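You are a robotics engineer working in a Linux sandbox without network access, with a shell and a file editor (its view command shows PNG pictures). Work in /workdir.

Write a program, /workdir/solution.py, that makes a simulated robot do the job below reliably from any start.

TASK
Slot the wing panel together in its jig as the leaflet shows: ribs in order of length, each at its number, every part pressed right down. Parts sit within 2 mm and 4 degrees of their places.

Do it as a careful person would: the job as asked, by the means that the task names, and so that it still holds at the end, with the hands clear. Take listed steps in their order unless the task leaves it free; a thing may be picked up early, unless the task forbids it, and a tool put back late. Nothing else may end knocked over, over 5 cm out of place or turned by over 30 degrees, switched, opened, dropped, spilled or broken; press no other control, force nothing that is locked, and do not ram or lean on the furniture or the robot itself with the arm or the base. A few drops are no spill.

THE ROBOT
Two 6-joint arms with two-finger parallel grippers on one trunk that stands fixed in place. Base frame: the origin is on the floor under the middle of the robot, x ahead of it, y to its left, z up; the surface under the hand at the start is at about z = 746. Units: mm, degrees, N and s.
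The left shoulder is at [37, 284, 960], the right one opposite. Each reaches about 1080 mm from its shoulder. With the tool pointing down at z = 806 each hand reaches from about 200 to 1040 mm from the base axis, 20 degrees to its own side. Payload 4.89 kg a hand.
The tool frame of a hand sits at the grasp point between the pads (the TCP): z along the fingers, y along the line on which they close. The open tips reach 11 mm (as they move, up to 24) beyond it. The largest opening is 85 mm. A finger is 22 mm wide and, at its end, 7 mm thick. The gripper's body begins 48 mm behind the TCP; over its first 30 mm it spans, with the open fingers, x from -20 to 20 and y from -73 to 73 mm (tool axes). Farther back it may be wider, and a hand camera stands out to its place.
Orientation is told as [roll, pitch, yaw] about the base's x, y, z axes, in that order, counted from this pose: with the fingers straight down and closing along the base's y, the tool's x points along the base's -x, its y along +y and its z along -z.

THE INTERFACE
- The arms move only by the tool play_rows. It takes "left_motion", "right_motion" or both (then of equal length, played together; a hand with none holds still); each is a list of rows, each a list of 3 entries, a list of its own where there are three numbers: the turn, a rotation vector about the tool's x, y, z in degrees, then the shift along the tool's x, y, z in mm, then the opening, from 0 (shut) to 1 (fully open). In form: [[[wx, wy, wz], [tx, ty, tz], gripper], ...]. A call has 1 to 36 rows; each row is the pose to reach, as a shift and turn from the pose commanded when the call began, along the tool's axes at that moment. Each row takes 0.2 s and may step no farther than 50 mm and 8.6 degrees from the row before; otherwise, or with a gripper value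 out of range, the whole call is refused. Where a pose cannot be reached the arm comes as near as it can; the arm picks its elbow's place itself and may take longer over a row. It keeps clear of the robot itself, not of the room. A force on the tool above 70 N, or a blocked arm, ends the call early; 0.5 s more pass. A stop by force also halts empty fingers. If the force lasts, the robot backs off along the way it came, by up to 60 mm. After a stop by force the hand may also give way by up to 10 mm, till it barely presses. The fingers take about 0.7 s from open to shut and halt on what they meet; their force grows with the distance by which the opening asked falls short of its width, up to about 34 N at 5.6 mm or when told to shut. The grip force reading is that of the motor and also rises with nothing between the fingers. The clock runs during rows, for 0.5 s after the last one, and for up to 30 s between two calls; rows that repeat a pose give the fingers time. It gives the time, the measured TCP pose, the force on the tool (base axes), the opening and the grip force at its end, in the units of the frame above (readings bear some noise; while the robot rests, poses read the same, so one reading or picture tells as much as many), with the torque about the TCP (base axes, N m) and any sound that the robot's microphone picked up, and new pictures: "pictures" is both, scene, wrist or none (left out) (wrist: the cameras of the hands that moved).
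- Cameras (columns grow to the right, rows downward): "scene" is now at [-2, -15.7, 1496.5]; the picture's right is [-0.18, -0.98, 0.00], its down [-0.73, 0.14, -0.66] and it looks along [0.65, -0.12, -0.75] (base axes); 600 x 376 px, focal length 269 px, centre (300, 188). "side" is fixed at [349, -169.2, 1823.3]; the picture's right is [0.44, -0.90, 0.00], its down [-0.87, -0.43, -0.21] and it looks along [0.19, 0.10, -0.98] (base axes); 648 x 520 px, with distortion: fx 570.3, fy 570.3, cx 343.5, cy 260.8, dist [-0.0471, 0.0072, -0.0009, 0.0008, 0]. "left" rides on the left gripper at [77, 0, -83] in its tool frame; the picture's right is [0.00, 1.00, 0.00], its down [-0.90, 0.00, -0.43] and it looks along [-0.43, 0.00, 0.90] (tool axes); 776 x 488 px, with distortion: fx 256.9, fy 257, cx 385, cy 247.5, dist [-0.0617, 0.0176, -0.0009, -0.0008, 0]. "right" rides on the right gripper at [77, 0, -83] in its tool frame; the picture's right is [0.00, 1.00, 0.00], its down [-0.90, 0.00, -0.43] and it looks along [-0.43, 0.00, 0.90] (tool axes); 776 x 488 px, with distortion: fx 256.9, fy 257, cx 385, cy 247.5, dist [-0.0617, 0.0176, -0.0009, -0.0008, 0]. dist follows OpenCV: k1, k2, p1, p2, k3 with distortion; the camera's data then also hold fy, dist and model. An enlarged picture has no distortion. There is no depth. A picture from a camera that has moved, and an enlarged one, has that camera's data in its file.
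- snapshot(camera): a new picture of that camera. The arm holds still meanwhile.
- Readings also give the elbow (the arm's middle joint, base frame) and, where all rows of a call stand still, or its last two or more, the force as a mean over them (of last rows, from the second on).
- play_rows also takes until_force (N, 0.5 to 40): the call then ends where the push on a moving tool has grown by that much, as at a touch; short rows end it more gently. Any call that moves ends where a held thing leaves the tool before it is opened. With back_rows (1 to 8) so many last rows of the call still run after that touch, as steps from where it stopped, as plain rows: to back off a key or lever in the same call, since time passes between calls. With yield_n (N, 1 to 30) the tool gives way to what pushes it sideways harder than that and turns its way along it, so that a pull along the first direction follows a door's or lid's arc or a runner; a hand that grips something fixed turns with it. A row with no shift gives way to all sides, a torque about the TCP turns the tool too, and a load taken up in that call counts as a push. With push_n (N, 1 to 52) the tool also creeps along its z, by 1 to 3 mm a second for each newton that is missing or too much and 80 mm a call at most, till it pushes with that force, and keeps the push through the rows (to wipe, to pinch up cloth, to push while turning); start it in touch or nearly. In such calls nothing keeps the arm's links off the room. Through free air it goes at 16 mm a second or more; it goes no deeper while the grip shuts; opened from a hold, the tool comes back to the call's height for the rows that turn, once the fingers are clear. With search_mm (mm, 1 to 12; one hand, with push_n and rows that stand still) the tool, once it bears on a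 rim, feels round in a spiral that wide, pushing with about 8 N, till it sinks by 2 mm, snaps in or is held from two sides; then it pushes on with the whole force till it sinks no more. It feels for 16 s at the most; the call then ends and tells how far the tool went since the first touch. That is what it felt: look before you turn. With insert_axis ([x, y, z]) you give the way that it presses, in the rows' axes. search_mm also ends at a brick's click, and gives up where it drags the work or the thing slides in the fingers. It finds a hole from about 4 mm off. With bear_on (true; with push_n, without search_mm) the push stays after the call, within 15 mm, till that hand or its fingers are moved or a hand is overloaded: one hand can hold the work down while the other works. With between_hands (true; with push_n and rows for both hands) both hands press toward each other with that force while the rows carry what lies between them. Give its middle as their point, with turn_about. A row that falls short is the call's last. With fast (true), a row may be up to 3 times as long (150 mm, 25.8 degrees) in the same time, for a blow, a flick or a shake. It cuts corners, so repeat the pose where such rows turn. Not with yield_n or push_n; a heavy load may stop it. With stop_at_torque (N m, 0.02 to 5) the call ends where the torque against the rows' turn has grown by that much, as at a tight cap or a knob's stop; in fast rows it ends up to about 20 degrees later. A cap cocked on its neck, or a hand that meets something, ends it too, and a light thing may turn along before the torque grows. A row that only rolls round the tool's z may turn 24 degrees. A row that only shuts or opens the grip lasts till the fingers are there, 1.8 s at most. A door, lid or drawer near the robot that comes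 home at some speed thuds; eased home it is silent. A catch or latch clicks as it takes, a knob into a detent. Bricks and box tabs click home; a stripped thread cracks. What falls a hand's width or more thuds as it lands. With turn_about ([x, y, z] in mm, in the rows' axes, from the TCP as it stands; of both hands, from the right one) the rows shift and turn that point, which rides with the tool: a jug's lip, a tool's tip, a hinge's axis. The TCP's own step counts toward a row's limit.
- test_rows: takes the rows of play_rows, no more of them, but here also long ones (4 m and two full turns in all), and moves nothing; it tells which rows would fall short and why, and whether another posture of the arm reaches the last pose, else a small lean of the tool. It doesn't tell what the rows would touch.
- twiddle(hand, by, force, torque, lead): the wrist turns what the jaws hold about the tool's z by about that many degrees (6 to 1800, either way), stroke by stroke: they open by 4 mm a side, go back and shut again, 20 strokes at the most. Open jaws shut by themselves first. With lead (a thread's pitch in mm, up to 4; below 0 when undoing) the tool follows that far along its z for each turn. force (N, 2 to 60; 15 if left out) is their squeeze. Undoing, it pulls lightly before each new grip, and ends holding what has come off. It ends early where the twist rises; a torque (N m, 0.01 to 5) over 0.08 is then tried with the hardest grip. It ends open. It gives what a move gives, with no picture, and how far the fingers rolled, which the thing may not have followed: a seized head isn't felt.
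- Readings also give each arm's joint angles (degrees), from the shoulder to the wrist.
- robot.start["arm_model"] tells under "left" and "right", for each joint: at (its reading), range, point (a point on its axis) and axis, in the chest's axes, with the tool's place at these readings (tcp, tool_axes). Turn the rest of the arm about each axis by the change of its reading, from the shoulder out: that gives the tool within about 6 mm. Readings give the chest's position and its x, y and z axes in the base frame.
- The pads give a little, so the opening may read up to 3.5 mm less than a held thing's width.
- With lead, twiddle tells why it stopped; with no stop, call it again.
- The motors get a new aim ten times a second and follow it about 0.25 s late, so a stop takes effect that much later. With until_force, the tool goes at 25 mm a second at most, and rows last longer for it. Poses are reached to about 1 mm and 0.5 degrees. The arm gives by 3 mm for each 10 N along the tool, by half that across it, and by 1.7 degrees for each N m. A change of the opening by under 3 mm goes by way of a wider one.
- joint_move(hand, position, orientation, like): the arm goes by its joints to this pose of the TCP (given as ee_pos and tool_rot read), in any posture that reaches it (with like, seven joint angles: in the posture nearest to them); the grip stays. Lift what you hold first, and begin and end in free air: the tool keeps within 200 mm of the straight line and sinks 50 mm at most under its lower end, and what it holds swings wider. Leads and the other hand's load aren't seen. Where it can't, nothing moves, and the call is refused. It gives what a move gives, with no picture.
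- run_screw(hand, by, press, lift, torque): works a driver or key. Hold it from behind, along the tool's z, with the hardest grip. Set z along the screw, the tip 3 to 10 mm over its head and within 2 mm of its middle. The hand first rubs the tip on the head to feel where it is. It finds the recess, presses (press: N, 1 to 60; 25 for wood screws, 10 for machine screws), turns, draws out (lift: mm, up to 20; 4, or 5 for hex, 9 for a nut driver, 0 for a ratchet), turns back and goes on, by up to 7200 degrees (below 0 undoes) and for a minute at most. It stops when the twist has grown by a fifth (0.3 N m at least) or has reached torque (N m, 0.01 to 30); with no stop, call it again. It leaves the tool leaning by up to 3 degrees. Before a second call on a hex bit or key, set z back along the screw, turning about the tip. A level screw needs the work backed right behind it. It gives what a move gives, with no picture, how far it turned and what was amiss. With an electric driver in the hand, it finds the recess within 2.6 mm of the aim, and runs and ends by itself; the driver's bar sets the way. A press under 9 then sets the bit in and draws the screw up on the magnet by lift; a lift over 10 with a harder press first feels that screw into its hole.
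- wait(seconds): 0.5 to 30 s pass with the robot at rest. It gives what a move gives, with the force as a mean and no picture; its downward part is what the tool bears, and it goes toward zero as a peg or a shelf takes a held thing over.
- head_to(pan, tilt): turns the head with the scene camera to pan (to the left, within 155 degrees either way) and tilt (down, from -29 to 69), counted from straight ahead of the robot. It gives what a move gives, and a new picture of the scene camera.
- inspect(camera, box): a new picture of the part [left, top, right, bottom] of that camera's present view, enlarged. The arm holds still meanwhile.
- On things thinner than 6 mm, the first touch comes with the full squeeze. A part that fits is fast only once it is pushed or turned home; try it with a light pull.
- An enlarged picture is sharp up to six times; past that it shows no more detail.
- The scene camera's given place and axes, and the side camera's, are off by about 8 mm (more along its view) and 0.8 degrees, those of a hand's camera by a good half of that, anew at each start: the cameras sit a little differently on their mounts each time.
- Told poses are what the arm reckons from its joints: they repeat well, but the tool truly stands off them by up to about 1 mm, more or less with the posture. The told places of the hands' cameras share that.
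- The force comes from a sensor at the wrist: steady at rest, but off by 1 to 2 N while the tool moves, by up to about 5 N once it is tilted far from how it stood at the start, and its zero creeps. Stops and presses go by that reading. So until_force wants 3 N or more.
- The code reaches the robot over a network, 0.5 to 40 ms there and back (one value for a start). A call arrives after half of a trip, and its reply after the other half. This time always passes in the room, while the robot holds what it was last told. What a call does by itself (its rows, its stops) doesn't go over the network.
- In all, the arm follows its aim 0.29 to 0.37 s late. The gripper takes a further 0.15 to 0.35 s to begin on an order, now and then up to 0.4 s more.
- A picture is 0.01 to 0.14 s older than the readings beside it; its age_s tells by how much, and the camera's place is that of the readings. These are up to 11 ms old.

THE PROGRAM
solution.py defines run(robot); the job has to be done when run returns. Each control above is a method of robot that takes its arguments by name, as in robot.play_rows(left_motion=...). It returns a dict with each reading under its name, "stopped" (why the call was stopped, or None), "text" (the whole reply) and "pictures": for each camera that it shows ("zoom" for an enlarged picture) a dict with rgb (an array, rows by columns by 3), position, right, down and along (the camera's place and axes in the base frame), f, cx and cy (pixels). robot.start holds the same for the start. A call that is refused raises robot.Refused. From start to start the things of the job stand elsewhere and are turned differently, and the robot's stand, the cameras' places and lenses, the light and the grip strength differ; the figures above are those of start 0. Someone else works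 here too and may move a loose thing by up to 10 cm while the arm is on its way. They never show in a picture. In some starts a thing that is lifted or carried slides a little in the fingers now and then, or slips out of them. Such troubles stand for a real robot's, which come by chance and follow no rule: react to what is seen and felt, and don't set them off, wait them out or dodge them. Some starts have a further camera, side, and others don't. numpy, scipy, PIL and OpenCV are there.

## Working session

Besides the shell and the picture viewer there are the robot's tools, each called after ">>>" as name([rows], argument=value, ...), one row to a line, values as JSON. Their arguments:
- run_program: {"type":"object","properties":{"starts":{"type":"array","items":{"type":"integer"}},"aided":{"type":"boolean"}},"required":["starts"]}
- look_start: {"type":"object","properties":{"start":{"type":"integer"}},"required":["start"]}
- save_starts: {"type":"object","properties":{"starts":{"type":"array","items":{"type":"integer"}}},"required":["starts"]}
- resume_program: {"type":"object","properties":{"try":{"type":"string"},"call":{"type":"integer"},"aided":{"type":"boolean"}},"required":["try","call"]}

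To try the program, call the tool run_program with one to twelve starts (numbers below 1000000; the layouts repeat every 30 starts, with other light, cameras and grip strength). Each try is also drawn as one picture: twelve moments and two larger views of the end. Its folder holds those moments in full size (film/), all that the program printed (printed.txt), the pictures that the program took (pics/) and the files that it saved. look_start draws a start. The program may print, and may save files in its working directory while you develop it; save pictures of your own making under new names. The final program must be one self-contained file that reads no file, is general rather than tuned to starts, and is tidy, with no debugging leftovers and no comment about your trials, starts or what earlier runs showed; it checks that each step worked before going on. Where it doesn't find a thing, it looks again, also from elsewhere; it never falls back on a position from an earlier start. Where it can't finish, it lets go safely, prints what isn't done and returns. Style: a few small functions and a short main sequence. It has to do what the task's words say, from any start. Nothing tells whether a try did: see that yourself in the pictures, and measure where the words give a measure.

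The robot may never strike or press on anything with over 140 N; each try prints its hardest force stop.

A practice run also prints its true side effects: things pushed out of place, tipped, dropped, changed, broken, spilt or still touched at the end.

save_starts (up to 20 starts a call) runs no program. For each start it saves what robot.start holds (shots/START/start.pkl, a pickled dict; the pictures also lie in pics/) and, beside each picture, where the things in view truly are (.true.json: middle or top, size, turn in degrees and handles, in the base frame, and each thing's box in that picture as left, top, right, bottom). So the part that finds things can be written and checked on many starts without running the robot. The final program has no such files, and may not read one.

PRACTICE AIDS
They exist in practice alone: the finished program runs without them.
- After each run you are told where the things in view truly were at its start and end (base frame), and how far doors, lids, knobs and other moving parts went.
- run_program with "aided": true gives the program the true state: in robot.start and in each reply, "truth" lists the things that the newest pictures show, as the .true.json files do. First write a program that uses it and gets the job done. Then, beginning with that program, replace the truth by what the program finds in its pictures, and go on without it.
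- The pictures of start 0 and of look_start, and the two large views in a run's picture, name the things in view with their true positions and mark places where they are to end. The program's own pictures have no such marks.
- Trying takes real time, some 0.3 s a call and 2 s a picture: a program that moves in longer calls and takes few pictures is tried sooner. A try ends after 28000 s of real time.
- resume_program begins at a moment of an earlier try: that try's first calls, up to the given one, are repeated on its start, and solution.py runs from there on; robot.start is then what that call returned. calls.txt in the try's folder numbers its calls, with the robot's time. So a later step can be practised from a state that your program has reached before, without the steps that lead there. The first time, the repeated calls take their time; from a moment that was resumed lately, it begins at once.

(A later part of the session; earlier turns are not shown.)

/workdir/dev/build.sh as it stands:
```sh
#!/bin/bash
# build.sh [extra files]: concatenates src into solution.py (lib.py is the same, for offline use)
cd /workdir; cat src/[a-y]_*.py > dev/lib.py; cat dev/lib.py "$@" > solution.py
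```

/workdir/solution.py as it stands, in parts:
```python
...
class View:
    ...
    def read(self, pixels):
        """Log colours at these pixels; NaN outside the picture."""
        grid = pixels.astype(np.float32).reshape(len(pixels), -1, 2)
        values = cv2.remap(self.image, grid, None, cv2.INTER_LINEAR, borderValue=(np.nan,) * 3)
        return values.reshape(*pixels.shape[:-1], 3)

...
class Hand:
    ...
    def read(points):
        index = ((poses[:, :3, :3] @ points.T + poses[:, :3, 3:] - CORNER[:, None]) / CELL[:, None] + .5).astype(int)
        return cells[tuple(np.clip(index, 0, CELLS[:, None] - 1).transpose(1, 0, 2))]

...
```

```bash
cd /workdir; cat src/d_*.py src/e_*.py
```

```text
# ---------------------------------------------------------------- fitting parts to pictures

def seen_edges(part, pose, view, others):
    """Which of the part's edge points this view should show."""
    points = carry(pose, part.points)
    towards = unit(view.eye - points) @ pose[:3, :3]
    facing = np.maximum(*((towards * normals).sum(1) for normals in part.normals)) > .03
    pixels = view.pixels(points)
    shown = facing & (pixels > 3).all(1) & (pixels < view.size - 4).all(1)
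    for solid, where in [(part, pose), *view.blinds, *others]:
        if shown.any():
            shown[shown] = ~solid.hides(where, points[shown], view.eye)
    return shown


def edge_profiles(part, pose, view, shown, offsets, blur):
    """Edge strength across each shown point, and how a step of the part moves the point."""
    points = part.points[shown]
    pixels = view.pixels(carry(pose, points))
    along = unit(view.pixels(carry(pose, points + part.tangents[shown] * .1)) - pixels)
    across = along[:, ::-1] * [1, -1]
    scale = view.focal[0] / np.maximum(carry(inv(view.pose) @ pose, points)[:, 2:], 20)
    grid = pixels[:, None, None] + scale[:, None, None] * (
        across[:, None, None] * offsets[:, None, None] + along[:, None, None] * np.linspace(-.8, .8, 5)[:, None])
    sigma = max(blur, .7 / np.median(scale)) / (offsets[1] - offsets[0])
    slope = gaussian_filter1d(view.read(grid).mean(2), sigma, axis=1, order=1) * sigma * 2.5
    step = np.nan_to_num(norm(slope, axis=2))
    moves = [((view.pixels(carry(pose @ frame(d[:3], d[3:]), points)) - pixels) * across).sum(1) / scale[:, 0] * 100
             for d in np.eye(6) / 100]
    return step / (step + .25), np.transpose(moves)


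def fit_part(part, pose, views, play, others=(), fine=.12):
    """Moves the part, within play (shift and turn in its own axes), onto the views' edges.

    Returns the pose and the share of its long edges and of its short edges that were found.
    """
    play, moved = np.array(play, float), np.zeros(6)
    lever = np.array([1, 1, 1, .3, part.length / 115, part.length / 115])
    reach = (play * lever).max()
    while True:
        blur = max(reach / 14, fine)
        offsets = np.linspace(-2.5 * reach - 3, 2.5 * reach + 3, 161)
        masks = [seen_edges(part, pose, view, others) for view in views]
        if sum(mask.sum() for mask in masks) < 12:
            return pose, 0.0, 0.0
        found = [edge_profiles(part, pose, view, mask, offsets, blur) for view, mask in zip(views, masks) if mask.any()]
        strength, moves = (np.concatenate(column) for column in zip(*found))

        def support(steps):
            index = np.clip((steps @ moves.T - offsets[0]) / (offsets[1] - offsets[0]), 0, 159.99)
            whole, rows = index.astype(int), np.arange(len(moves))
            return strength[rows, whole] * (1 - index + whole) + strength[rows, whole + 1] * (index - whole)

        best, span = np.zeros(6), np.minimum(play, reach / lever)
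        for a, b in [(1, 5), (2, 4), (0, 2), (0, 4), (1, 3), (1, 2), (1, 5), (0, 1)]:
            if span[a] or span[b]:
                steps = np.tile(best, (441, 1))
                steps[:, [a, b]] += np.mgrid[-10:11, -10:11].reshape(2, -1).T / 10 * span[[a, b]]
                strain = ((steps + moved) / (play + 1e-6)) ** 2
                best = steps[(support(steps).sum(1) - .3 * (strain + strain ** 4).sum(1)).argmax()]
        pose, moved = pose @ frame(best[:3], best[3:]), moved + best
        if reach < .4:
            break
        reach /= 2.6
    at = support(best)
    beside = np.minimum(*(np.array([np.interp(o + side, offsets, row) for o, row in zip(moves @ best, strength)])
                          for side in (-1.6, 1.6)))
    hit = (at > .2) & (at > 1.5 * beside)
    points, tangents = (np.concatenate([rows[mask] for mask in masks]) for rows in (part.points, part.tangents))
    long = abs(tangents[:, 0]) > .8
    tips = [hit[tip].mean() for tip in ~long & (abs(points[:, 0] - part.ends[:, None]) < 2.5) if tip.sum() > 1]
    short = hit[~long].sum() / max((~long).sum(), 2)
    return pose, hit[long].sum() / max(long.sum(), 8), (short + min(tips, default=short)) / 2


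def fit_any_way(part, pose, views, play, others, fallen=False):
    """Fits the part in each of the attitudes in which it looks much the same, and returns the best fit."""
    leans = (0, -20, 20, -40, 40) if fallen and part.width < 5 else (0,)
    fits = [fit_part(part, pose @ turn @ rolled(lean), views, play, others)
            for turn in part.likenesses for lean in leans]
    fit_any_way.all = [round(float(f[1] + f[2] / 2), 2) for f in fits]  #DBG
    return max(fits, key=lambda fit: fit[1] + fit[2] / 2 + .06 * (fit is fits[0]))
# ---------------------------------------------------------------- the hands

CAMERA = frame((77, 0, -83)) @ np.array([[0, -.9023, -.4311, 0], [1, 0, 0, 0], [0, -.4311, .9023, 0], [0, 0, 0, 1]])
FINGER = Solid([(-12, -24), (12, -24), (12, 1), (-12, 1)], 9)
KNUCKLE = Solid([(-20, -100), (20, -100), (20, -24), (-20, -24)], 44)
PALM = Solid([(-38, -120), (38, -120), (38, -46), (-38, -46)], 80)
STILL = [np.eye(4)] * 2
CRUISE = 95.0  # the TCP's height for crossing the bench


class Hand:
    """One arm, with its camera, moved and read in the jig's frame."""

    def __init__(self, robot, side, jig):
        self.robot, self.side, self.jig = robot, side, jig
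        self.sign = 1 if side == "left" else -1
        self.base = np.add(robot.start["chest position"], robot.start["arm_model"][side]["point"][0])
        self.lens = View(robot.start["pictures"][side])
        self.mount, self.gap, self.calibrated = np.eye(4), 85.0, False
        self.other = self.part = self.hold = None
        self.update(robot.start)

    def update(self, reply):
        roll, pitch, yaw = reply[f"{self.side}_tool_rot"]
        self.told = tool(*reply[f"{self.side}_ee_pos"], yaw, pitch, roll)
        self.opening = reply[f"{self.side}_opening"]

    @property
    def pose(self):
        return inv(self.jig) @ self.told

    @property
    def load(self):
        """The pose of the part in the fingers."""
        return self.pose @ self.hold

    @property
    def ready(self):
        """Whether the part is held upright and at a spot that lets it go into the jig."""
        return abs(roll_of(DOWN @ self.hold)) < 12 and abs(self.part.spots - inv(self.hold)[0, 3]).min() < 7

    def clear(self, pose):
        """The hand's pose that has the held part at this pose, but raised clear of the bench."""
        return flat(z=max(0, 45 - carry(pose, self.part.corners)[:, 2].min())) @ pose @ inv(self.hold)

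    def distance(self, pose):
        """How far the arm has to stretch for this pose."""
        return norm((self.jig @ pose)[:2, 3] - self.base[:2])

    def send(self, poses, **options):
        """Runs through these poses, given in the tool's present frame."""
        rows = [[turn_of(pose).tolist(), pose[:3, 3].tolist(), self.gap / 85] for pose in poses]
        reply = self.robot.play_rows(**{f"{self.side}_motion": rows}, **options)
        self.update(reply)
        self.other.update(reply)
        return reply

    def play(self, poses, **options):
        """Runs through these poses and checks that the arm met nothing hard and still holds its part."""
        reply = self.send(poses, **options)
        if "passed its limit" in str(reply["stopped"]) or "was blocked" in str(reply["stopped"]):
            self.send([frame(self.pose[2, :3] * up) for up in range(20, 201, 20)], until_force=25)
            raise Trouble(f"the {self.side} arm met something and has drawn back")
        if self.part and (self.opening < 1.5 or "left the tool" in str(reply["stopped"])):
            print('DROP at', self.load[:3, 3], 'from', self.part.pose[:3, 3], 'opening', self.opening)  #DBG
            lost, self.part = self.part, None
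            lost.lose(self.load)
            self.grip(20)
            raise Trouble(f"the {lost.name} slipped out of the fingers")
        return reply

    def move(self, *targets, gap=None, stride=40, roughly=False, **options):
        """Goes straight from pose to pose; unless that may be rough or it feels its way, it has to arrive."""
        self.gap = self.gap if gap is None else gap
        path, last = [], self.pose
        for target in targets:
            swing = yaw_of(target @ DOWN) - yaw_of(last @ DOWN)
            lean = turn_of(inv(flat(yaw=swing) @ last) @ target)
            shift = target[:3, 3] - last[:3, 3]
            count = int(max(norm(shift) / stride, (abs(swing) + norm(lean)) / 8)) + 1
            for share in np.arange(1, count + 1) / count:
                path.append(flat(yaw=swing * share) @ last @ frame(turn=lean * share))
                path[-1][:3, 3] = last[:3, 3] + shift * share
            last = target
        path.append(last)
        while path:
            count = len(path) if len(path) <= 30 else 25
            rows = [inv(self.pose) @ pose for pose in path[:count]]
            reply = self.play(rows, **(options if count == len(path) else {}))
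            if not (roughly or "until_force" in options or near(self.pose, path[count - 1], 8, 5)):
                raise Trouble(f"the {self.side} arm did not get where it was sent")
            path = path[count:]
        return reply

    def travel(self, *targets, **options):
        """Rises clear of everything on the bench, then goes from pose to pose."""
        return self.move(raised(self.pose, CRUISE), *targets, **options)

    def settle(self, target):
        """Goes to a pose in free air and takes out what is left of the error."""
        for _ in range(3):
            self.move(target, stride=15)
            if norm((self.pose - target)[:2, 3]) < .4 and near(self.pose, target, 1, .25):
                return

    def nudge(self, shift, rows=1, **options):
        """Shifts the commanded pose, along the jig's axes."""
        shift = np.array(shift, float) @ self.pose[:3, :3]
        return self.play([frame(shift * (k + 1) / rows) for k in range(rows)], **options)

    def grip(self, gap):
        self.gap = gap
        self.play(STILL)

    def release(self):
        """Opens a little and draws straight back."""
        self.part = None
        self.grip(self.opening + 7)
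        self.play([frame((0, 0, -step)) for step in (8, 22, 40)])

    def fingers(self):
        """Solids that stand for the gripper, with their poses."""
        reach = TIP - 13 * (self.opening / 85) ** 2.5
        sides = [(solid, self.pose @ frame((0, side * (self.opening / 2 + out), z)))
                 for solid, out, z in ((FINGER, 4, reach), (FINGER, 4, reach - 14), (KNUCKLE, 19, reach - 10))
                 for side in (-1, 1)]
        return [*sides, (PALM, self.pose)]

    def adopt(self, picture):
        """The view for a picture of this hand's camera."""
        view = View(picture)
        view.pose = inv(self.jig) @ view.told @ self.mount
        view.blinds = self.fingers() + self.other.fingers()
        return view

    def look(self, target, points, **options):
        """Comes to rest at this pose and takes an enlarged picture of these points."""
        self.move(target, target, **options)
        return self.zoom(points)

    def zoom(self, points):
        """An enlarged picture that holds these points."""
        local = carry(inv(self.pose @ CAMERA @ self.mount), points)
        slopes = local[:, :2] / np.maximum(local[:, 2:], 10)
        r2 = np.minimum((slopes ** 2).sum(1, keepdims=True), 3)
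        pixels = slopes * (1 - .06 * r2 + .018 * r2 ** 2) * self.lens.focal + self.lens.centre
        half = np.clip(np.ptp(pixels, axis=0) / 2 + 18, (66, 42), (380, 240))
        middle = np.clip((pixels.min(0) + pixels.max(0)) / 2, half, self.lens.size - half - 1)
        return self.enlarge(np.r_[middle - half, middle + half].astype(int).tolist())

    def enlarge(self, box):
        return self.adopt(self.robot.inspect(camera=self.side, box=box)["pictures"]["zoom"])

    def calibrate(self, shift):
        """Finds the jig and the camera's true place by looking at the plan from several sides."""
        self.make_room(flat())
        aside = flat(shift[0] / 3, shift[1] / 3 + 50 * self.sign)
        reply = self.move(*[aside @ tool(90, 0, 190)] * 2, roughly=True, pictures="wrist")
        score, jig = spot_board(View(reply["pictures"][self.side]), self.jig[2, 3])
        if score < .45:
            raise Trouble("the jig is not under the hand")
        self.jig = jig
        patch = [(x, y, 0) for x in (10, 140) for y in (-70, 70)]
        turns = [(0, -20, 0), (100, 0, 18), (0, 15, 0), (-100, 0, -18)]
        views = [self.zoom(patch), *(self.look(aside @ tool(45, 0, 110, *turn), patch, roughly=True) for turn in turns)]
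        fits = [fit_plan(views, *fit_plan(views[:1], jig @ flat(y=y), self.mount)[:2]) for y in range(-38, 39, 19)]
        jig, mount, share = max(fits, key=lambda fit: fit[2])
        print(self.side, 'cal', jig[:3, 3], round(yaw_of(jig), 2), mount[:3, 3], turn_of(mount), np.array([f[2] for f in fits]))  #DBG
        if share < .12:
            raise Trouble("the plan on the jig was not recognised")
        self.jig, self.mount, self.calibrated = jig, mount, True

    def rest(self):
        """Rises and goes aside."""
        aside = inv(self.jig) @ tool(450, 520 * self.sign, self.jig[2, 3] + 240)
        if not near(self.pose, aside, 20, 8):
            self.travel(aside, roughly=True)

    def make_room(self, pose):
        """Sends the other hand aside unless it is well to its own side of this pose."""
        if (pose - self.other.pose)[1, 3] * self.sign < 230:
            self.other.rest()
```

```bash
cd /workdir; cat src/f_*.py src/h_*.py
```

```text
# ---------------------------------------------------------------- finding the parts

CORNER = np.array([-260, -620, TABLE - 3])  # of the grid of cells over the bench
CELL = np.array([1.25, 1.25, 2.5])
CELLS = np.array([544, 992, 28])
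RANDOM = np.random.default_rng(0)


def likeness(picture, colour):
    """How much each pixel (log colour, white at 0) is of this colour, from 0 to 1."""
    red, green, blue = np.moveaxis(picture, 2, 0)
    if colour == "wood":
        yellow = green - blue - abs(red - green) / 2 + np.clip(green + .6, 0, .3) / 6
        return np.clip(np.minimum(yellow - .09, .8 - yellow) / .1, 0, 1)
    tint = np.maximum(red - green, 2 * (green - red)) + np.maximum(green - blue, 0) - np.maximum(-green - 1.2, 0) / 4
    return np.clip(np.minimum((-green - .4) / .3, (.33 - tint) / .1), 0, 1)


def white_of(view):
    """The log colour of white in this view, judged by the brown table in front of the jig."""
    front = plane(np.arange(-200, -45, 5), np.arange(-480, 620, 5), TABLE)
    colours = view.colours(front)[abs(front[..., 1] - view.eye[1]) < 170]
    return np.nanmedian(colours, 0) + (.47, .66, .8)


def open_bench(x, y):
    """Where parts can lie: not as far back as the leaflet behind the jig or the wiring station beside it."""
    return (x < np.select([y < -230, y < 430], [410, 265], 185)) & (x > -255) & (abs(y) < 615)


def footprint(points, margin):
    """A mask, over the bench's cells, of the outline of these points."""
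    mask = np.zeros(CELLS[:2], np.uint8)
    cv2.fillConvexPoly(mask, cv2.convexHull(((points - CORNER) / CELL)[:, 1::-1].round().astype(np.int32)), 1)
    return cv2.dilate(mask, np.ones((2 * margin + 1,) * 2)) > 0


def hull(views, colour, known):
    """How well the views agree that each cell over the bench has this colour, beyond what known parts explain."""
    xs, ys, zs = (start + step * np.arange(count) for start, step, count in zip(CORNER, CELL, CELLS))
    total, count = np.zeros((2, len(zs), len(xs), len(ys)), np.float32)
    for view in views:
        like = likeness(cv2.GaussianBlur(view.colours(plane(xs, ys, 0)), (3, 3), .6) - white_of(view), colour)
        for part, pose in known:
            rays = carry(pose, part.corners) - view.eye
            explained = footprint(view.eye - rays * view.eye[2] / rays[:, 2:], 1)
            like[explained] = np.minimum(like[explained], .55)
        beside = np.where(over_board(xs[:, None], ys), np.nan, like)
        row, col, _ = (view.eye - CORNER) / CELL
        for k, scale in list(enumerate(1 - zs / view.eye[2]))[1:]:
            shrink = np.array([[scale, 0, col * (1 - scale)], [0, scale, row * (1 - scale)]])
            layer = cv2.warpAffine(beside if scale > 1 else like, shrink, like.shape[::-1], borderValue=np.nan)
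            total[k] += np.nan_to_num(layer)
            count[k] += np.isfinite(layer)
    cells = np.moveaxis(total / (count + .3) * open_bench(xs[:, None], ys), 0, 2) ** 2
    for part, pose in known:
        erase(cells, part, pose)
    return cells


def erase(cells, part, pose):
    """Takes the cells of a found part, and those under it, out of the hull."""
    corners = carry(pose, part.corners)
    cells[footprint(corners, 2), :int((corners[:, 2].max() - CORNER[2]) / CELL[2]) + 2] = 0


def poses_of(states):
    """Poses for rows of x, y, z, roll, pitch and yaw."""
    poses = np.tile(np.eye(4), (len(states), 1, 1))
    poses[:, :3, :3] = Rotation.from_euler("xyz", states[:, 3:], degrees=True).as_matrix()
    poses[:, :3, 3] = states[:, :3]
    return poses


def filling(part, cells, poses):
    """How well the part fills the hull, to both its ends and no further, in each of these poses."""
    def read(points):
        index = ((poses[:, :3, :3] @ points.T + poses[:, :3, 3:] - CORNER[:, None]) / CELL[:, None] + .5).astype(int)
        return cells[tuple(np.clip(index, 0, CELLS[:, None] - 1).transpose(1, 0, 2))]

    inside, outside = read(part.inside), read(part.outside)
    sideways = 1.15 - (poses[:, 2, :3] @ part.outward.T) ** 2
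    ends = (inside[:, -2:] - outside[:, -2:]).mean(1)
    return inside[:, :-2].mean(1) - np.average(outside[:, :-2], 1, sideways) + .4 * ends


def seeds(part, cells, fallen):
    """Random states that lay the part along a streak of the hull, standing or fallen any way."""
    count = 60000 if fallen else 20000
    plan = cells.max(2)
    dx, dy = np.gradient(plan)
    heading = np.arctan2(*(cv2.GaussianBlur(a, (0, 0), 6) for a in (2 * dx * dy, dx * dx - dy * dy))) * 90 / np.pi
    rows, cols = RANDOM.choice(np.argwhere(plan >= min(.4, plan.max())), count).T
    states = np.zeros((count, 6))
    states[:, 5] = heading[rows, cols] + RANDOM.choice([-90, 90], count) + RANDOM.normal(0, 1 + 3 * fallen, count)
    if fallen:
        states[:, 3] = RANDOM.choice([0, 90, 180, -90], count)
        states[:, 3] += RANDOM.uniform(-45, 45, count) * RANDOM.integers(0, 2, count)
        states[:, 4] = RANDOM.normal(0, 1000 / part.length, count) * RANDOM.integers(0, 2, count)
    inside = RANDOM.choice(part.inside, count)
    layers = (cells[rows, cols] + RANDOM.random((count, CELLS[2])) * .1).argmax(1)
    states[:, :3] = CORNER + CELL * np.c_[rows, cols, layers]
    states[:, :3] -= (poses_of(states)[:, :3, :3] @ inside[..., None])[..., 0]
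    if not fallen:
        states[:, 2] = RANDOM.choice([0, TABLE], count)
    return states


def guesses(part, cells, fallen):
    """The few different poses in which the part fills the hull best."""
    states = seeds(part, cells, fallen)
    lever = 115 / part.length
    scale = np.array([3, .5, fallen * .7, fallen * 4, fallen * lever, lever])
    for spread, keep in ((4, 600), (3, 300), (2, 200), (1.5, 120), (1, 80), (.6, 60)):
        order = np.argsort(-filling(part, cells, poses_of(states)))
        kinds = np.floor((states[order] + (0, 0, 6, 45, 0, 45)) / (14, 7, 12, 90, 999, 90))
        states = states[order[np.sort(np.unique(kinds, axis=0, return_index=True)[1])[:keep * (1 + 2 * fallen)]]]
        steps = RANDOM.normal(0, spread, (len(states), 24, 6)) * scale * RANDOM.integers(0, 2, (len(states), 24, 6))
        steps[:, 0] = 0
        steps[..., :3] = steps[..., :3] @ Rotation.from_euler("z", -states[:, 5:], degrees=True).as_matrix()
        states = (states[:, None] + steps).reshape(-1, 6)
    poses = poses_of(states)
    found, scores = [], filling(part, cells, poses)
    while len(found) < 9 and scores.max() > .3:
        found.append(poses[scores.argmax()])
        apart = abs(states - states[scores.argmax()])
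        apart[:, 3:] = abs((apart[:, 3:] + 180) % 360 - 180)
        scores[(norm(apart[:, :2], axis=1) < 12) & (apart[:, 2:] < (6, 30, 6, 30)).all(1)] = 0
    return found


def candidates(part, cells, views, others, fallen):
    """Guesses for the part, each fitted to the views' edges, with its merit. Those near its last place count more."""
    lever = 200 / part.length
    plays = [(5, 2, 0, 0, 0, lever)]
    if fallen:
        plays = [(5, 6, 6, 15, 1.5 * lever, 1.5 * lever), (2, 2, 2, 8, lever, lever)]
    if part.last is not None:
        cells = cells * np.where(footprint(carry(part.last, part.corners), 100), np.float32(1), .6)[..., None]
    for guess in guesses(part, cells, fallen):
        pose = guess
        for play in plays:
            pose, sides, ends = fit_part(part, pose, views, play, others, fine=.4)
        fill = filling(part, cells, np.array([guess, pose])).max()
        x, y, z = carry(pose, part.corners).T
        unlikely = part.width < 5 and abs(roll_of(pose)) > 125 or (over_board(x, y) & (z < -8)).any()
        yield fill + sides + ends / 2 - .1 * fallen - .4 * unlikely, part, pose


def lookout(hands, post):
    """Sends the nearer hand to this pose high over the bench and returns it."""
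    hand = min(hands, key=lambda hand: hand.distance(post))
    hand.make_room(post)
    hand.travel(post, post, gap=85, roughly=True)
    return hand


def glance(hands, part, pose, others):
    """The part's pose, near this one, in an enlarged picture from a safe height; None if it is not there."""
    x, y, _ = pose[:3, 3]
    view = lookout(hands, tool(np.clip(x, -40, 110), np.clip(y, -450, 450), 320)).zoom(carry(pose, part.points))
    lever = 250 / part.length
    found, sides, ends = fit_any_way(part, pose, [view], (6, 5, 4, 15, lever, lever), others, fallen=True)
    note(part.name + ' glance', [view], found, pose, sides, ends)  #DBG
    return found if sides > .6 and ends > .5 else None


def find_parts(hands, parts, views):
    """Gives each part without a pose the best one that the views show: first those that plainly stand upright."""
    for shortest, needed in ((200, 1.8), (0, 1.8), (0, 1.65), (0, 1.15)):
        doubtful = needed < 1.5
        lost = [part for part in parts if part.pose is None and part.length > shortest]
        hulls = {colour: hull(views, colour, around(None, parts)) for colour in {part.colour for part in lost}}
        found = [candidate for part in lost for fallen in {False, doubtful}
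                 for candidate in candidates(part, hulls[part.colour], views, around(part, parts), fallen)]
        for merit, part, pose in sorted(found, key=lambda candidate: -candidate[0]):
            cells = hulls[part.colour]
            if part.pose is None and merit > needed and filling(part, cells, pose[None])[0] > .15:
                part.pose = glance(hands, part, pose, around(part, parts)) if doubtful else pose
                if part.pose is not None:
                    part.last = part.pose if doubtful else part.last
                    part.merit = merit  #DBG
                    erase(cells, part, part.pose)


def follow(part, views, others):
    """Checks a known part against new views: it may be where it was, a little off, or gone."""
    lever = 200 / part.length
    pose, sides, ends = fit_part(part, part.pose, views, (4, 2, 2, 8, lever, lever), others, fine=.4)
    note(part.name + ' check', [], pose, part.pose, sides, ends)  #DBG
    shown, moved = sides + ends / 2 > .6, abs(carry(pose - part.pose, part.corners)).max() > 4
    return None if not shown else pose if moved else part.pose


# ---------------------------------------------------------------- the job

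ATTEMPTS = 30
SHIFTS = [(0, 0, 0), (-60, 40, -40), (-20, -40, -30)]  # of the lookouts, to see the bench from elsewhere


def set_up(robot):
    """Finds the jig, turning the head if need be, and returns both hands, calibrated on it."""
    score, jig = spot_board(View(robot.start["pictures"]["scene"]), BENCH)
    for pan in (0, -30, 30):
        if score < .45:
            score, jig = spot_board(View(robot.head_to(pan=pan, tilt=50)["pictures"]["scene"]), BENCH)
    if score < .45:
        raise Trouble("the jig is not to be seen")
    left, right = Hand(robot, "left", jig), Hand(robot, "right", jig)
    left.other, right.other = right, left
    return left, right


def look_around(hands, shift):
    """Pictures of the whole bench."""
    posts = [flat(*shift) @ tool(110 if y % 300 else 20, y, 320) for y in (0, -150, -300, -450, 150, 300, 450)]
    return [lookout(hands, post).enlarge([130, 0, 646, 324]) for post in posts]


def look_closer(hands, part, others):
    """Checks from nearby a part that seems to be in its place."""
    watcher = min(hands, key=lambda hand: hand.distance(station(part, hand)))
    watcher.other.rest()
    watcher.travel(station(part, watcher), gap=85, roughly=True)
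    verify(watcher, part, others)


def to_do(parts):
    """The parts that are neither done nor locked in by a later one."""
    return [part for number, part in enumerate(parts)
            if not part.done and not any(later.done and later.long != part.long for later in parts[number:])]


def survey(hands, parts, shifts):
    """Checks the known parts and finds all others, looking from elsewhere too if one is missing."""
    views = []
    for shift in shifts:
        views += look_around(hands, shift)
        for part in parts:
            pose = None if part.pose is None else follow(part, views, around(part, parts))
            if part.done and pose is not part.pose:
                look_closer(hands, part, around(part, parts))
            if part in to_do(parts) and pose is not part.pose:
                part.pose, part.last = pose, part.pose
        lost = [p for p in parts if p.pose is None]  #DBG
        find_parts(hands, parts, views)
        report(views, lost, hands)  #DBG
        if all(part.pose is not None for part in parts):
            return


def assemble(hands, parts):
    """Fits the parts in their order, after moving the later ones off the jig."""
    for part in to_do(parts):
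        if part.pose is None:
            raise Trouble(f"the {part.name} is not to be seen")
        if part.seated(part.pose, 2):
            look_closer(hands, part, around(part, parts))
        if part.done:
            continue
        for loose, pose in around(part, to_do(parts)):
            x, y, _ = carry(pose, loose.points).T
            if ((abs(x - 85) < 105) & (abs(y) < 170)).any():
                park(take(hands, loose, around(loose, parts)), around(loose, parts))
        fit(take(hands, part, around(part, parts)), around(part, parts))


def let_go(hands, parts):
    """Puts down whatever is still held."""
    for hand in hands:
        if hand.part:
            park(hand, around(hand.part, parts))


def finish(robot, hands, parts):
    """Takes the empty hands clear and tells what is not done."""
    with suppress(Trouble, robot.Refused):
        let_go(hands, parts)
    for hand in hands:
        with suppress(Trouble, robot.Refused):
            hand.rest()
    missing = [part.name for part in parts if not part.done]
    print("Not in place: " + ", ".join(missing) if missing else "The wing panel is together.")


def run(robot):
    robot = LOG[0] = Logger(robot)  #DBG
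    parts, hands = kit(), ()
    for attempt in range(ATTEMPTS):
        try:
            hands = hands or set_up(robot)
            let_go(hands, parts)
            shifts = np.roll(SHIFTS, -attempt, 0)[:2]
            for hand in reversed(hands):
                if not hand.calibrated:
                    hand.calibrate(shifts[0])
            survey(hands, parts, shifts)
            if not to_do(parts):
                break
            assemble(hands, parts)
        except (Trouble, robot.Refused) as trouble:
            print(f"Looking again: {trouble}")
            if robot.trouble(parts): break  #DBG
    finish(robot, hands, parts)
    dump()  #DBG
```

```bash
cd /workdir; cat src/g_*.py; cat dev/t26.py dev/dbg.py
```

```text
# ---------------------------------------------------------------- picking a part up

STRETCH = 870.0  # how far an arm reaches with ease
LEAN = 62.0  # a part that leans more than this counts as lying


def twist(pose):
    """How far a hand in this pose is turned from straight ahead."""
    return abs(yaw_of(pose @ DOWN))


class Grip:
    """A way to take a part that lies as in this pose from above; pose is the hand's in the part's frame."""

    def __init__(self, part, lying, spot, aside=0.0, depth=99.0):
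        roll = roll_of(lying)
        standing, edges = abs(roll) < LEAN, part.points[abs(part.points[:, 0] - spot) < 12]
        section = carry(rolled(roll), np.concatenate([edges * (1, 1, k / 10) for k in range(1, 11)]))
        self.seats = standing and spot in part.spots
        top, lowest = section[:, 2].max(), (part.grip[1] if self.seats else .7) * np.cos(np.radians(roll))
        tips = max(top - depth, lowest) if standing else section[:, 2].min() - 1.5
        across = section[section[:, 2] > tips - 1, 1]
        self.width, self.depth = np.ptp(across), top - tips
        self.slack = max(1.5, self.depth - 6) if standing else 3.5
        turn = 180 * (abs(yaw_of(lying)) > (100 if part.long else 130))
        self.pose = rolled(-roll) @ flat(spot, across.min() + self.width / 2 + aside, tips + TIP, turn) @ DOWN

    def clashes(self, pose, points):
        """Whether the fingers or knuckles would meet any of these points, with the part at this pose."""
        x, y, z = carry(inv(pose @ self.pose), points).T
        beside, over = abs(y) - self.width / 2, TIP - z
        return ((abs(x) < 13) & (beside < 12) & (over > 0) | (abs(x) < 21) & (beside < 45) & (over > 36)).any()


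def grips(part, others):
    """The ways to take the part where it is, best first: for each spot the deepest that clears the others."""
    points = obstacles(others)
    spots = sorted(np.arange(part.ends[0] + 6, part.ends[1] - 2, 13), key=lambda x: abs(x - part.grip[0] - 65))
    spots += [part.ends[1] + 4, part.ends[0] - 4]
    if abs(roll_of(part.pose)) < LEAN:
        spots = [*part.spots, *spots]
    for spot in spots:
        tried = (Grip(part, part.pose, spot, aside, depth) for depth in (99, 10, 6) for aside in (0, 2.5, -2.5))
        yield from islice((grip for grip in tried if not grip.clashes(part.pose, points)), 1)


def confirm(part, pose, sides, ends):
    """The fitted pose of a part, provided that the pictures bore it out."""
    if sides < .6 or ends < .55:
        part.lose(part.pose)
        raise Trouble(f"the {part.name} is no longer where it was")
    return pose


def approach(hand, part, others):
    """Goes over the part for a closer look; one that has moved before may lie any way and is seen from both sides."""
    hand.make_room(part.pose)
    above = part.pose @ Grip(part, part.pose, part.grip[0]).pose @ frame((10, 0, -160) if part.long else (-30, 0, -75))
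    views, lever = [], 300 / part.length
    for side in [0] if part.last is None else [-55, 55]:
        hand.travel(*[above @ frame((0, side, 0))] * 2, gap=85, roughly=True)
        views.append(hand.zoom(carry(part.pose, part.points)))
    if part.last is None:
        found = fit_part(part, part.pose, views, (6, 6, 0, 0, 0, 2), others)
    else:
        found = fit_any_way(part, part.pose, views, (6, 6, 6, 15, lever, lever), others, fallen=True)
        found = fit_part(part, found[0], views, (2, 2, 2, 10, lever, lever), others)
        print('   ways', fit_any_way.all)  #DBG
    note(part.name + ' look', views, found[0], part.pose, *found[1:])  #DBG
    part.pose = confirm(part, *found)


def tell_foot(hand, spar):
    """Tells the lying top spar's foot from its sloping top by the narrow bevel along the foot."""
    end = spar.ends[int(abs(yaw_of(spar.pose)) > 90)]
    hand.travel(*[spar.pose @ Grip(spar, spar.pose, end).pose @ frame((-77, 0, -75))] * 2, roughly=True)
    up = np.arange(-4, 25, .1)
    face = carry(spar.pose @ rolled(90), plane(end * np.linspace(.87, .97, 40), up, 0))
    view = hand.zoom(face.reshape(-1, 3))
    step = norm(gaussian_filter1d(view.colours(face).mean(0), 1.5, axis=0, order=1), axis=1)
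    bevel = np.nan_to_num(np.minimum(step[:-10], step[10:]) - step[5:-5])
    note(spar.name + ' foot', [view], spar.pose, spar.pose, up[5 + bevel.argmax()], 100 * bevel.max())  #DBG
    if up[5 + bevel.argmax()] > 6:
        spar.pose = spar.pose @ flat(z=8) @ frame(turn=(180, 0, 2.3)) @ flat(z=-8)


def reach_down(hand, part, grip, others):
    """Lowers the open fingers beside the part; if something is in their way, goes back up."""
    goal = part.pose @ grip.pose
    over = goal @ frame((0, 0, -grip.depth - 5))
    view = hand.look(over, carry(over, [[-20, 0, 35], [110, 0, 35]]), gap=grip.width + 8)
    across = abs(part.pose[:3, :3].T @ over[:3, 1])
    pose, sides, _ = fit_part(part, part.pose, [view], np.r_[2 * across, 0, 0, 0], others)
    note(part.name + ' look', [view], pose, part.pose, sides, 1)  #DBG
    confirm(part, pose, sides, 1)
    hand.move(goal, stride=5, until_force=8 if grip.seats else 4)
    x, y, z = hand.pose[:3, 3]
    short = min((inv(hand.pose) @ goal)[2, 3], z - TIP - (0 if over_board(x, y) else TABLE))
    note(part.name + ' reach', [], hand.pose, goal, grip.slack, grip.width, grip.pose[0, 3])  #DBG
    if short > grip.slack:
        hand.move(over, stride=15)
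    return short <= grip.slack


def close_on(hand, part, pose, grip):
    """Shuts the fingers on the part, which rights itself between them if it only leans."""
    hand.grip(0)
    hold = inv(hand.pose) @ pose
    lean = roll_of(DOWN @ hold)
    if abs(lean) < LEAN + 10 and abs(hand.opening - part.width) < 2:
        hold = hold @ rolled(-lean)
        hold[1, 3] = 0
    elif abs(lean) < 8 or not 2.5 < hand.opening < grip.width + 3:
        hand.release()
        part.lose(pose)
        raise Trouble(f"the {part.name} was not between the fingers")
    hand.part, hand.hold = part, hold


def free_run(start, way, points, room):
    """How far, up to 65 mm, the shut fingers can go this way from this pose with so much room on each side."""
    offsets = points - start[:3, 3]
    ahead, beside = offsets @ way, offsets @ np.cross(way, (0, 0, 1))
    return ahead[(ahead > 0) & (abs(beside) < room) & (offsets[:, 2] > -TIP - 1)].min(initial=81) - 16


def shove(hand, part, others):
    """Pushes a part by its far end with the shut fingers, out towards the free bench in front."""
    far, points = int(part.pose[0, 0] > 0), obstacles(others)
    way = unit(part.pose[:3, 0] * (1, 1, 0)) * (1 - 2 * far)
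    end = carry(part.pose, part.points[abs(part.points[:, 0] - part.ends[far]) < 2.5])
    behind = tool(*(end.mean(0) - 14 * way)[:2], end[:, 2].min() + TIP + 1, yaw_of(part.pose) + 180 * (1 - far), -8)
    start = max((behind @ frame((0, aside, 0)) for aside in (0, 2, -2, 4, -4, 6, -6)),
                key=lambda start: sum(free_run(start, way, points, room) for room in (8, 10, 12, 14)))
    part.lose(part.pose)
    hand.move(flat(z=70) @ start, flat(z=12) @ start, gap=0)
    hand.move(start, stride=4, until_force=4)
    hand.move(flat(z=1) @ hand.pose)
    note(part.name + ' drag', [], hand.pose, start, free_run(hand.pose, way, points, 8), (inv(behind) @ start)[1, 3])  #DBG
    hand.nudge(way * max(1, free_run(hand.pose, way, points, 8)), 16, until_force=6)
    note(part.name + ' drag', [], hand.pose, start)  #DBG
    hand.nudge((0, 0, 30) - 6 * way, 2)


def pick(hand, part, others):
    """Takes the part from above and lifts it."""
    approach(hand, part, others)
    if part.name == "top spar" and LEAN < abs(roll_of(part.pose)) < 180 - LEAN:
        tell_foot(hand, part)
    for grip in islice(grips(part, others), 4):
        if reach_down(hand, part, grip, others):
            close_on(hand, part, part.pose, grip)
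            hand.move(flat(z=12) @ hand.pose, hand.clear(hand.load), stride=20)
            return
    shove(hand, part, others)
    raise Trouble(f"there was no room to take the {part.name}")


def handiest(hands, part):
    """The hand for this part: it has to reach, and a lying part's top has to point to the other hand."""
    lying = abs(roll_of(part.pose)) > LEAN
    left = Grip(part, part.pose, 0).pose[2, 1] < 0 if lying else not part.long
    needed = [part.pose] if lying else [part.pose, part.place]
    return min(hands, key=lambda hand: max(STRETCH, *map(hand.distance, needed)) + (left != (hand.sign > 0)))


def check_passable(giver):
    """Makes sure that the part lies in the fingers with its top to the other hand and room to take it."""
    roll, spot = abs(roll_of(DOWN @ giver.hold)), inv(giver.hold)[0, 3]
    if roll < LEAN or abs(spot - giver.part.grip[0]) < 32 or (roll < 135 and giver.hold[1, 2] * giver.sign > 0):
        raise Trouble(f"the {giver.part.name} has to be taken anew")


def hand_over(giver, others):
    """Passes a part that is held on its side to the other hand, which takes it by its top."""
    part, taker = giver.part, giver.other
    check_passable(giver)
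    taker.rest()
    giver.travel(tool(-70, 0, 150), tool(-70, 15 * giver.sign, 150, roll=-45 * giver.sign))
    along = giver.load @ flat(part.grip[0], 0, part.height / 2)
    taker.travel(tool(*along[:3, 3], roll=45 * giver.sign) @ frame((-15, 0, -90)), gap=part.width + 20)
    measure_hold(giver, others, (0 if part.long else 6, 3, 3, 20, 8, 8))
    check_passable(giver)
    lying = rolled(-45 * giver.sign) @ giver.load
    grip = Grip(part, lying @ rolled(np.round(roll_of(lying) / 90) * 90 - roll_of(lying)), part.grip[0])
    goal = giver.load @ grip.pose
    taker.move(goal @ frame((0, 0, -grip.depth - 8)), gap=grip.width + 16)
    taker.move(goal, stride=5, until_force=4)
    note(part.name + ' handover', [], taker.pose, goal)  #DBG
    close_on(taker, part, giver.load, grip)
    giver.release()
    giver.rest()
    taker.move(tool(*taker.pose[:3, 3]))
    return taker


def take(hands, part, others):
    """Gets the part into a hand, upright if it can, and returns that hand."""
    hand = handiest(hands, part)
    hand.make_room(part.place)
    pick(hand, part, others)
    return hand if hand.ready else hand_over(hand, others)


# ---------------------------------------------------------------- putting a part down

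def bring(hand, poses, height):
    """Carries the held part to this height over the handiest of these poses, which it returns."""
    goal = min(poses, key=lambda pose: twist(pose @ inv(hand.hold)))
    hand.make_room(goal)
    LOG[0].arm(hand)  #DBG
    way = [hand.clear(flat(min(0, 50 - pose[0, 3])) @ pose) for pose in (hand.load, goal)]
    hand.move(*way, hand.clear(goal), flat(z=height) @ goal @ inv(hand.hold))
    return goal


def park(hand, others):
    """Puts the held part on the free bench in front of the jig, as it is held."""
    part, points = hand.part, obstacles(others)
    lying = rolled(roll_of(DOWN @ hand.hold))
    x = max((-100, -140, -180),
            key=lambda x: np.maximum(abs(points[:, 0] - x), abs(points[:, 1]) - 180).min(initial=35))
    z = TABLE - carry(lying, part.corners)[:, 2].min()
    bring(hand, [flat(x, 0, z, yaw) @ lying for yaw in (90, -90)], 12)
    hand.nudge((0, 0, -16), 8, until_force=4)
    part.pose = part.last = flat(*hand.load[:2, 3], z, yaw_of(hand.load)) @ lying
    hand.release()


def station(part, watcher):
    """Where the free hand watches a part go in."""
    (x, y), side = part.place[:2, 3], watcher.sign
    if part.long:
        return tool(x - 140, 55 * side, 185, -8 * side, -26)
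    return tool(x + 20, y + 170 * side, 130, -90 * side, -25)


def anchored(view, part, others):
    """Corrects a picture of a rib by the seated spars that it shows."""
    shifts = []
    for spar, pose in others[:0 if part.long else 2]:
        rest = [pair for pair in others if pair[0] is not spar]
        found, share, _ = fit_part(spar, pose, [view], (0, 2, 0, 0, 0, 0), rest)
        if share > .7:
            shifts.append((found - pose)[:3, 3])
    if shifts:
        view.pose = frame(-np.mean(shifts, 0)) @ view.pose
    return view


def measure_hold(hand, others, play=(8, .8, 6, .5, 5, .4)):
    """Sees with both cameras how the part sits in the fingers."""
    part = hand.part
    views = [hand.other.zoom(carry(hand.load, part.points)), hand.zoom(carry(hand.pose, [[0, 0, 15], [90, 0, 15]]))]
    views = [anchored(view, part, others + [(part, hand.load)]) if hand.ready else view for view in views]
    pose, sides, ends = fit_any_way(part, hand.load, views, play, others)
    note(part.name + ' held', views, pose, hand.load, sides, ends)  #DBG
    if part.long: print('   ways', fit_any_way.all)  #DBG
    if sides < .5 or (play[0] and ends < .5):
        raise Trouble(f"the {part.name} was not recognised in the fingers")
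    hand.hold = inv(hand.pose) @ pose


def seat(hand, place, others):
    """Lowers the held part into its slots, feeling for them, and presses it down."""
    part = hand.part
    for _ in range(4):
        hand.settle(flat(z=part.lift) @ place @ inv(hand.hold))
        for _ in range(2):
            hand.nudge((0, 0, place[2, 3] - hand.load[2, 3] - 2), 8, until_force=4)
            note(part.name + ' down', [], hand.load, place)  #DBG
            if hand.load[2, 3] < place[2, 3] + 1.5:
                break
            hand.play(STILL, push_n=8, search_mm=2)
            note(part.name + ' search', [], hand.load, place)  #DBG
            if hand.load[2, 3] < place[2, 3] + 1.5:
                break
        if hand.load[2, 3] < place[2, 3] + 1.5:
            for _ in range(3 * part.long):
                slide = (inv(hand.load) @ place)[0, 3]
                if abs(slide) > .5:
                    hand.nudge(slide * place[:3, 0], 2)
            hand.play(STILL * 2, push_n=15)
            note(part.name + ' press', [], hand.load, place)  #DBG
            return
        hand.move(flat(z=place[2, 3] + part.lift - hand.load[2, 3]) @ hand.pose, stride=8)
        measure_hold(hand, others)
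    raise Trouble(f"the {part.name} does not go into its slots")


def verify(watcher, part, others):
    """Sees from nearby whether the part is right down in its place, and only then counts it as done."""
    view = anchored(watcher.zoom(carry(part.place, part.points)), part, others + [(part, part.place)])
    pose, sides, ends = fit_part(part, part.place, [view], (3, .5, 6, .5, 2, .4), others)
    note(part.name + ' after', [view], pose, part.place, sides, ends)  #DBG
    part.done = sides > .55 and ends > .45 and part.seated(pose)
    if part.done:
        part.pose = pose


def fit(hand, others):
    """Seats the held part and checks it with the other hand's camera."""
    part, watcher = hand.part, hand.other
    place = None
    for _ in range(3):
        awkward = min(twist(pose @ inv(hand.hold)) for pose in part.places) > 130
        if awkward or not hand.ready or hand.distance(part.place) > STRETCH + 50:
            raise Trouble(f"the {part.name} has to be taken anew")
        if place is not None and near(hand.load, place, 99, 90):
            break
        place = bring(hand, part.places, part.lift)
        watcher.travel(station(part, watcher), gap=85, roughly=True)
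        measure_hold(hand, others)
    seat(hand, place, others)
    part.pose = hand.load
    hand.release()
    verify(watcher, part, others)
    if not part.done:
        raise Trouble(f"the {part.name} is not down in its place")


# offline finder on dev/sv/*: per part the pass in which it is found, merit, error; best false merit
exec(open('/workdir/dev/lib.py').read()); exec(open('/workdir/dev/dbg.py').read())
import glob,sys,os
from multiprocessing import Pool
if os.environ.get('OLDW'): white_of=lambda v:v.white
if os.environ.get('PATCH'): exec(open(os.environ['PATCH']).read())
def err(p,pose,T):
    return min(abs(carry(pose@flat(yaw=y)-T,p.corners)).max() for y in (0,180)[:1+p.symmetric])
def one(d):
    e=load(d)[0]; T=e['truth']; parts=kit(); G=[]; log=[]
    global glance,candidates
    def glance(h,part,pose,o):
        ok=norm((pose@flat(z=8)-T[part.name][0]@flat(z=8))[:2,3])<15; G.append(part.name+('+' if ok else '-')); return pose if ok else None
    c0=globals().get('c00',candidates); globals()['c00']=c0
    def candidates(part,*a):
        for m,p,pose in c0(part,*a): log.append((p.name,m,err(p,pose,T[p.name][0]),norm((pose-T[p.name][0])[:2,3]))); yield m,p,pose
    t=time.time(); find_parts(None,parts,e['views'])
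    s=d[3:].rjust(4)+' %2.0fs '%(time.time()-t)
    for p in parts:
        s+=' LOST ' if p.pose is None else ' %.2f%s'%(p.merit,' ' if err(p,p.pose,T[p.name][0])<4 else '!(%.0f)'%err(p,p.pose,T[p.name][0]))
    return s+' '+' '.join(G)
if __name__=='__main__':
    D=['sv/'+a for a in sys.argv[1:]] or sorted(glob.glob('sv/*'))
    for t in Pool(2).imap(one,D): print(t,flush=True)
# ---- development helpers
import pickle, time
np.set_printoptions(precision=2, suppress=True, linewidth=170)
def draw(view, items, others=()):
    im = np.clip(np.exp(view.image) - 12, 0, 255).astype(np.uint8)
    im = cv2.resize(im, None, fx=2, fy=2, interpolation=cv2.INTER_CUBIC)
    for part, pose in items:
        m = seen_edges(part, pose, view, others)
        for u in view.pixels(carry(pose, part.points[m])):
            cv2.circle(im, tuple(int(round(a)) for a in (u * 2 + .5) * 4), 5, (0, 80, 255), -1, cv2.LINE_AA, 2)
    return im[..., ::-1]
def p6(T): return np.r_[T[:3, 3], turn_of(T)]
class Logger:
    def __init__(s, robot):
        s.r = robot; s.start = robot.start; s.Refused = robot.Refused; s.truth = list(robot.start.get('truth', [])); s.seen = []; s.n = 0; s.times = []; s.last = robot.start
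    armed = None; fails = (None, 0)
    def arm(s, hand):
        if DROPS.get(hand.part.name): s.armed = DROPS[hand.part.name].pop(0)
    def trouble(s, parts):
        key = sum(p.done for p in parts); s.fails = (key, s.fails[1] + 1 if s.fails[0] == key else 1)
        print('TROUBLE', s.n, 'real %.0f' % (time.time() - T0))
        s.state(parts)
        return s.fails[1] > PATIENCE
    def state(s, parts):
        VIEWS.append(dict(tag='state', views=[], n=s.n, parts={p.name: (p.pose, p.done, p.last) for p in parts}))
    def __getattr__(s, name):
        def call(**kw):
            cut = None
            if name == 'play_rows' and s.armed is not None:
                key = [k for k in kw if k.endswith('_motion')][0]; rows = kw[key]; cut = int(s.armed * (len(rows) - 1)); s.armed = None
                kw[key] = [[a, b, g if i < cut else .35] for i, (a, b, g) in enumerate(rows)][:cut + 4]
            t0 = time.time(); r = getattr(s.r, name)(**kw); s.n += 1
            if cut is not None: r['stopped'] = 'INDUCED: the held thing left the tool'
            s.times.append((name, time.time() - t0, r.get('t', 0), len(r.get('pictures') or ())))
            if r.get('truth'): s.truth = r['truth']
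            if 't' in r: s.last = r
            if r.get('truth'): s.seen = s.seen[-200:] + r['truth']
            snd = [l[:160] for l in r['text'].split('\n') if name in ('play_rows', 'wait') and not l.startswith(('left', 'right', 'chest', 'head', 't:', 'stopped', 'pictures', 'truth')) and l.strip()]
            snd = [l for l in snd if 'since the first touch' not in l]
            if (r.get("stopped") and "as was asked" not in r["stopped"] and 'it sank' not in r['stopped']) or snd: print('   [%d t=%s]' % (s.n, r.get('t')), str(r.get('stopped'))[:150], snd)
            return r
        return call
VIEWS = []
def keep(tag, views, **kw):
    out = []
    for v in views:
        d = dict(v.__dict__); d['image'] = cv2.imencode('.png', np.round(np.exp(v.image) - 12).astype(np.uint8))[1]
        d['blinds'] = [([FINGER, KNUCKLE, PALM].index(a), b) for a, b in v.blinds]
        out.append(d)
    VIEWS.append(dict(tag=tag, views=out, **kw))
DROPS = {}; PATIENCE = 3; T0 = time.time()
def dump():
    r = LOG[0]
    if r: print('real %.0f' % (time.time() - T0), 'in calls with/without pictures', [(sum(1 for t in r.times if bool(t[3]) == w), round(sum(t[1] for t in r.times if bool(t[3]) == w))) for w in (True, False)])
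    print(' ' * 2600); dump2()
def dump2(): pickle.dump(VIEWS, open('views.pkl', 'wb'))
def load(run):
    L = pickle.load(open(run + '/views.pkl', 'rb'))
    for e in L:
        vs = []
        for d in e['views']:
            v = View.__new__(View); v.__dict__.update(d)
            v.image = np.log(cv2.imdecode(d['image'], 1).astype(np.float32) + 12)
            v.blinds = [([FINGER, KNUCKLE, PALM][a], b) for a, b in d['blinds']]
            vs.append(v)
        e['views'] = vs
    return L
def true_parts(truth, J):
    out = {}
    for t in truth:
        n = t['name'].replace(' strip', '')
        if n == 'wing rib':
            L = max(t['size']); n = 'rib %d' % round((180 - L) / 9); T = flat(*t['centre'][:2], t['foot_top_z'][0], t['yaw'] + 90) @ flat(45.4 - L / 2)
        elif 'spar' in n or 'edge' in n:
            T = flat(*t['centre'][:2], t['foot_top_z'][0], t['yaw'] + 180)
        else: continue
        out[n] = (inv(J) @ T, t['tilt'], t['foot_top_z'])
    return out
LOG = [None]
def note(tag, views, pose=None, ref=None, *shares):
    r = LOG[0]
    if views: keep(tag, views, pose=pose, ref=ref, truth=list(r.truth) if r else None, n=r and r.n)
    print('%4d %5.0f %-22s' % (r.n if r else 0, r.last['t'] if r else 0, tag), p6(inv(ref) @ pose) if ref is not None else '', *['%.2f' % s for s in shares])
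def report(views, lost, hands):
    VIEWS.append(dict(tag='hands', views=[], hands=[{k: getattr(h, k) for k in ('jig', 'mount', 'base')} for h in hands]))
    r = LOG[0]; T = true_parts(r.seen, hands[1].jig) if r else {}; r.seen = []
    keep('survey', views, truth=T, n=r.n, jig=hands[1].jig, found={p.name: p.pose for p in lost})
    for p in lost:
        if p.pose is None: print('  LOST', p.name); continue
        odd = p.merit < 1.75 or abs(roll_of(p.pose)) > 2 or abs(p.pose[2, 0]) > .02 or len(lost) < 3
        if p.name in T:
            d = p6(inv(T[p.name][0]) @ p.pose); odd |= abs(d[:3]).max() > 2.5 or (abs(d[5]) > 2 and not p.symmetric)
        if odd: print('  FOUND', p.name, '%.2f' % p.merit, p.pose[:3, 3], Rotation.from_matrix(p.pose[:3, :3]).as_euler('xyz', degrees=True), T[p.name][0][:3, 3] if p.name in T else '', T[p.name][1:] if p.name in T else '')
```

```bash
cd /workdir; dev/build.sh dev/dbg.py; python -c "import ast;ast.parse(open('solution.py').read())"; cat dev/sum.py
```

```text
import sys,re,numpy as np
for d in sys.argv[1:]:
    print('==',d); n={}
    for l in open(d+'/printed.txt'):
        l=l.rstrip()
        if not l.strip() or (l.startswith(('left cal','right cal')) and float(l.split()[-1])>.7): continue
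        m=re.match(r'\s*(\d+)\s+(\d+) (.*?) (glance|look|held|down|search|press|after|blocked|reach|check|handover|drag)\s+\[(.*)\](.*)',l)
        if not m: print(l[:170]); continue
        k=m[4]; v=np.array(m[5].split(),float); sh=[float(a) for a in m[6].split()]
        n[k]=n.get(k,0)+1
        odd={"glance":lambda:True,'look':lambda:abs(v[:2]).max()>2.5 or sh[0]<.85,'held':lambda:abs(v[0])>2 or abs(v[2])>1.5 or abs(v[4])>.7 or min(sh)<.72,'down':lambda:v[2]>10.5,'search':lambda:v[2]>1.5,'press':lambda:False,
             'after':lambda:abs(v[:3]).max()>1.1 or min(sh)<.68,'blocked':lambda:True,'drag':lambda:True,'handover':lambda:True,'reach':lambda:v[2]<-1.5 or sh[0]==3.5,'check':lambda:abs(v[:3]).max()>1.8 or sh[0]+sh[1]/2<.75}[k]()
        if odd: print(l[:130])
    print(n)
```

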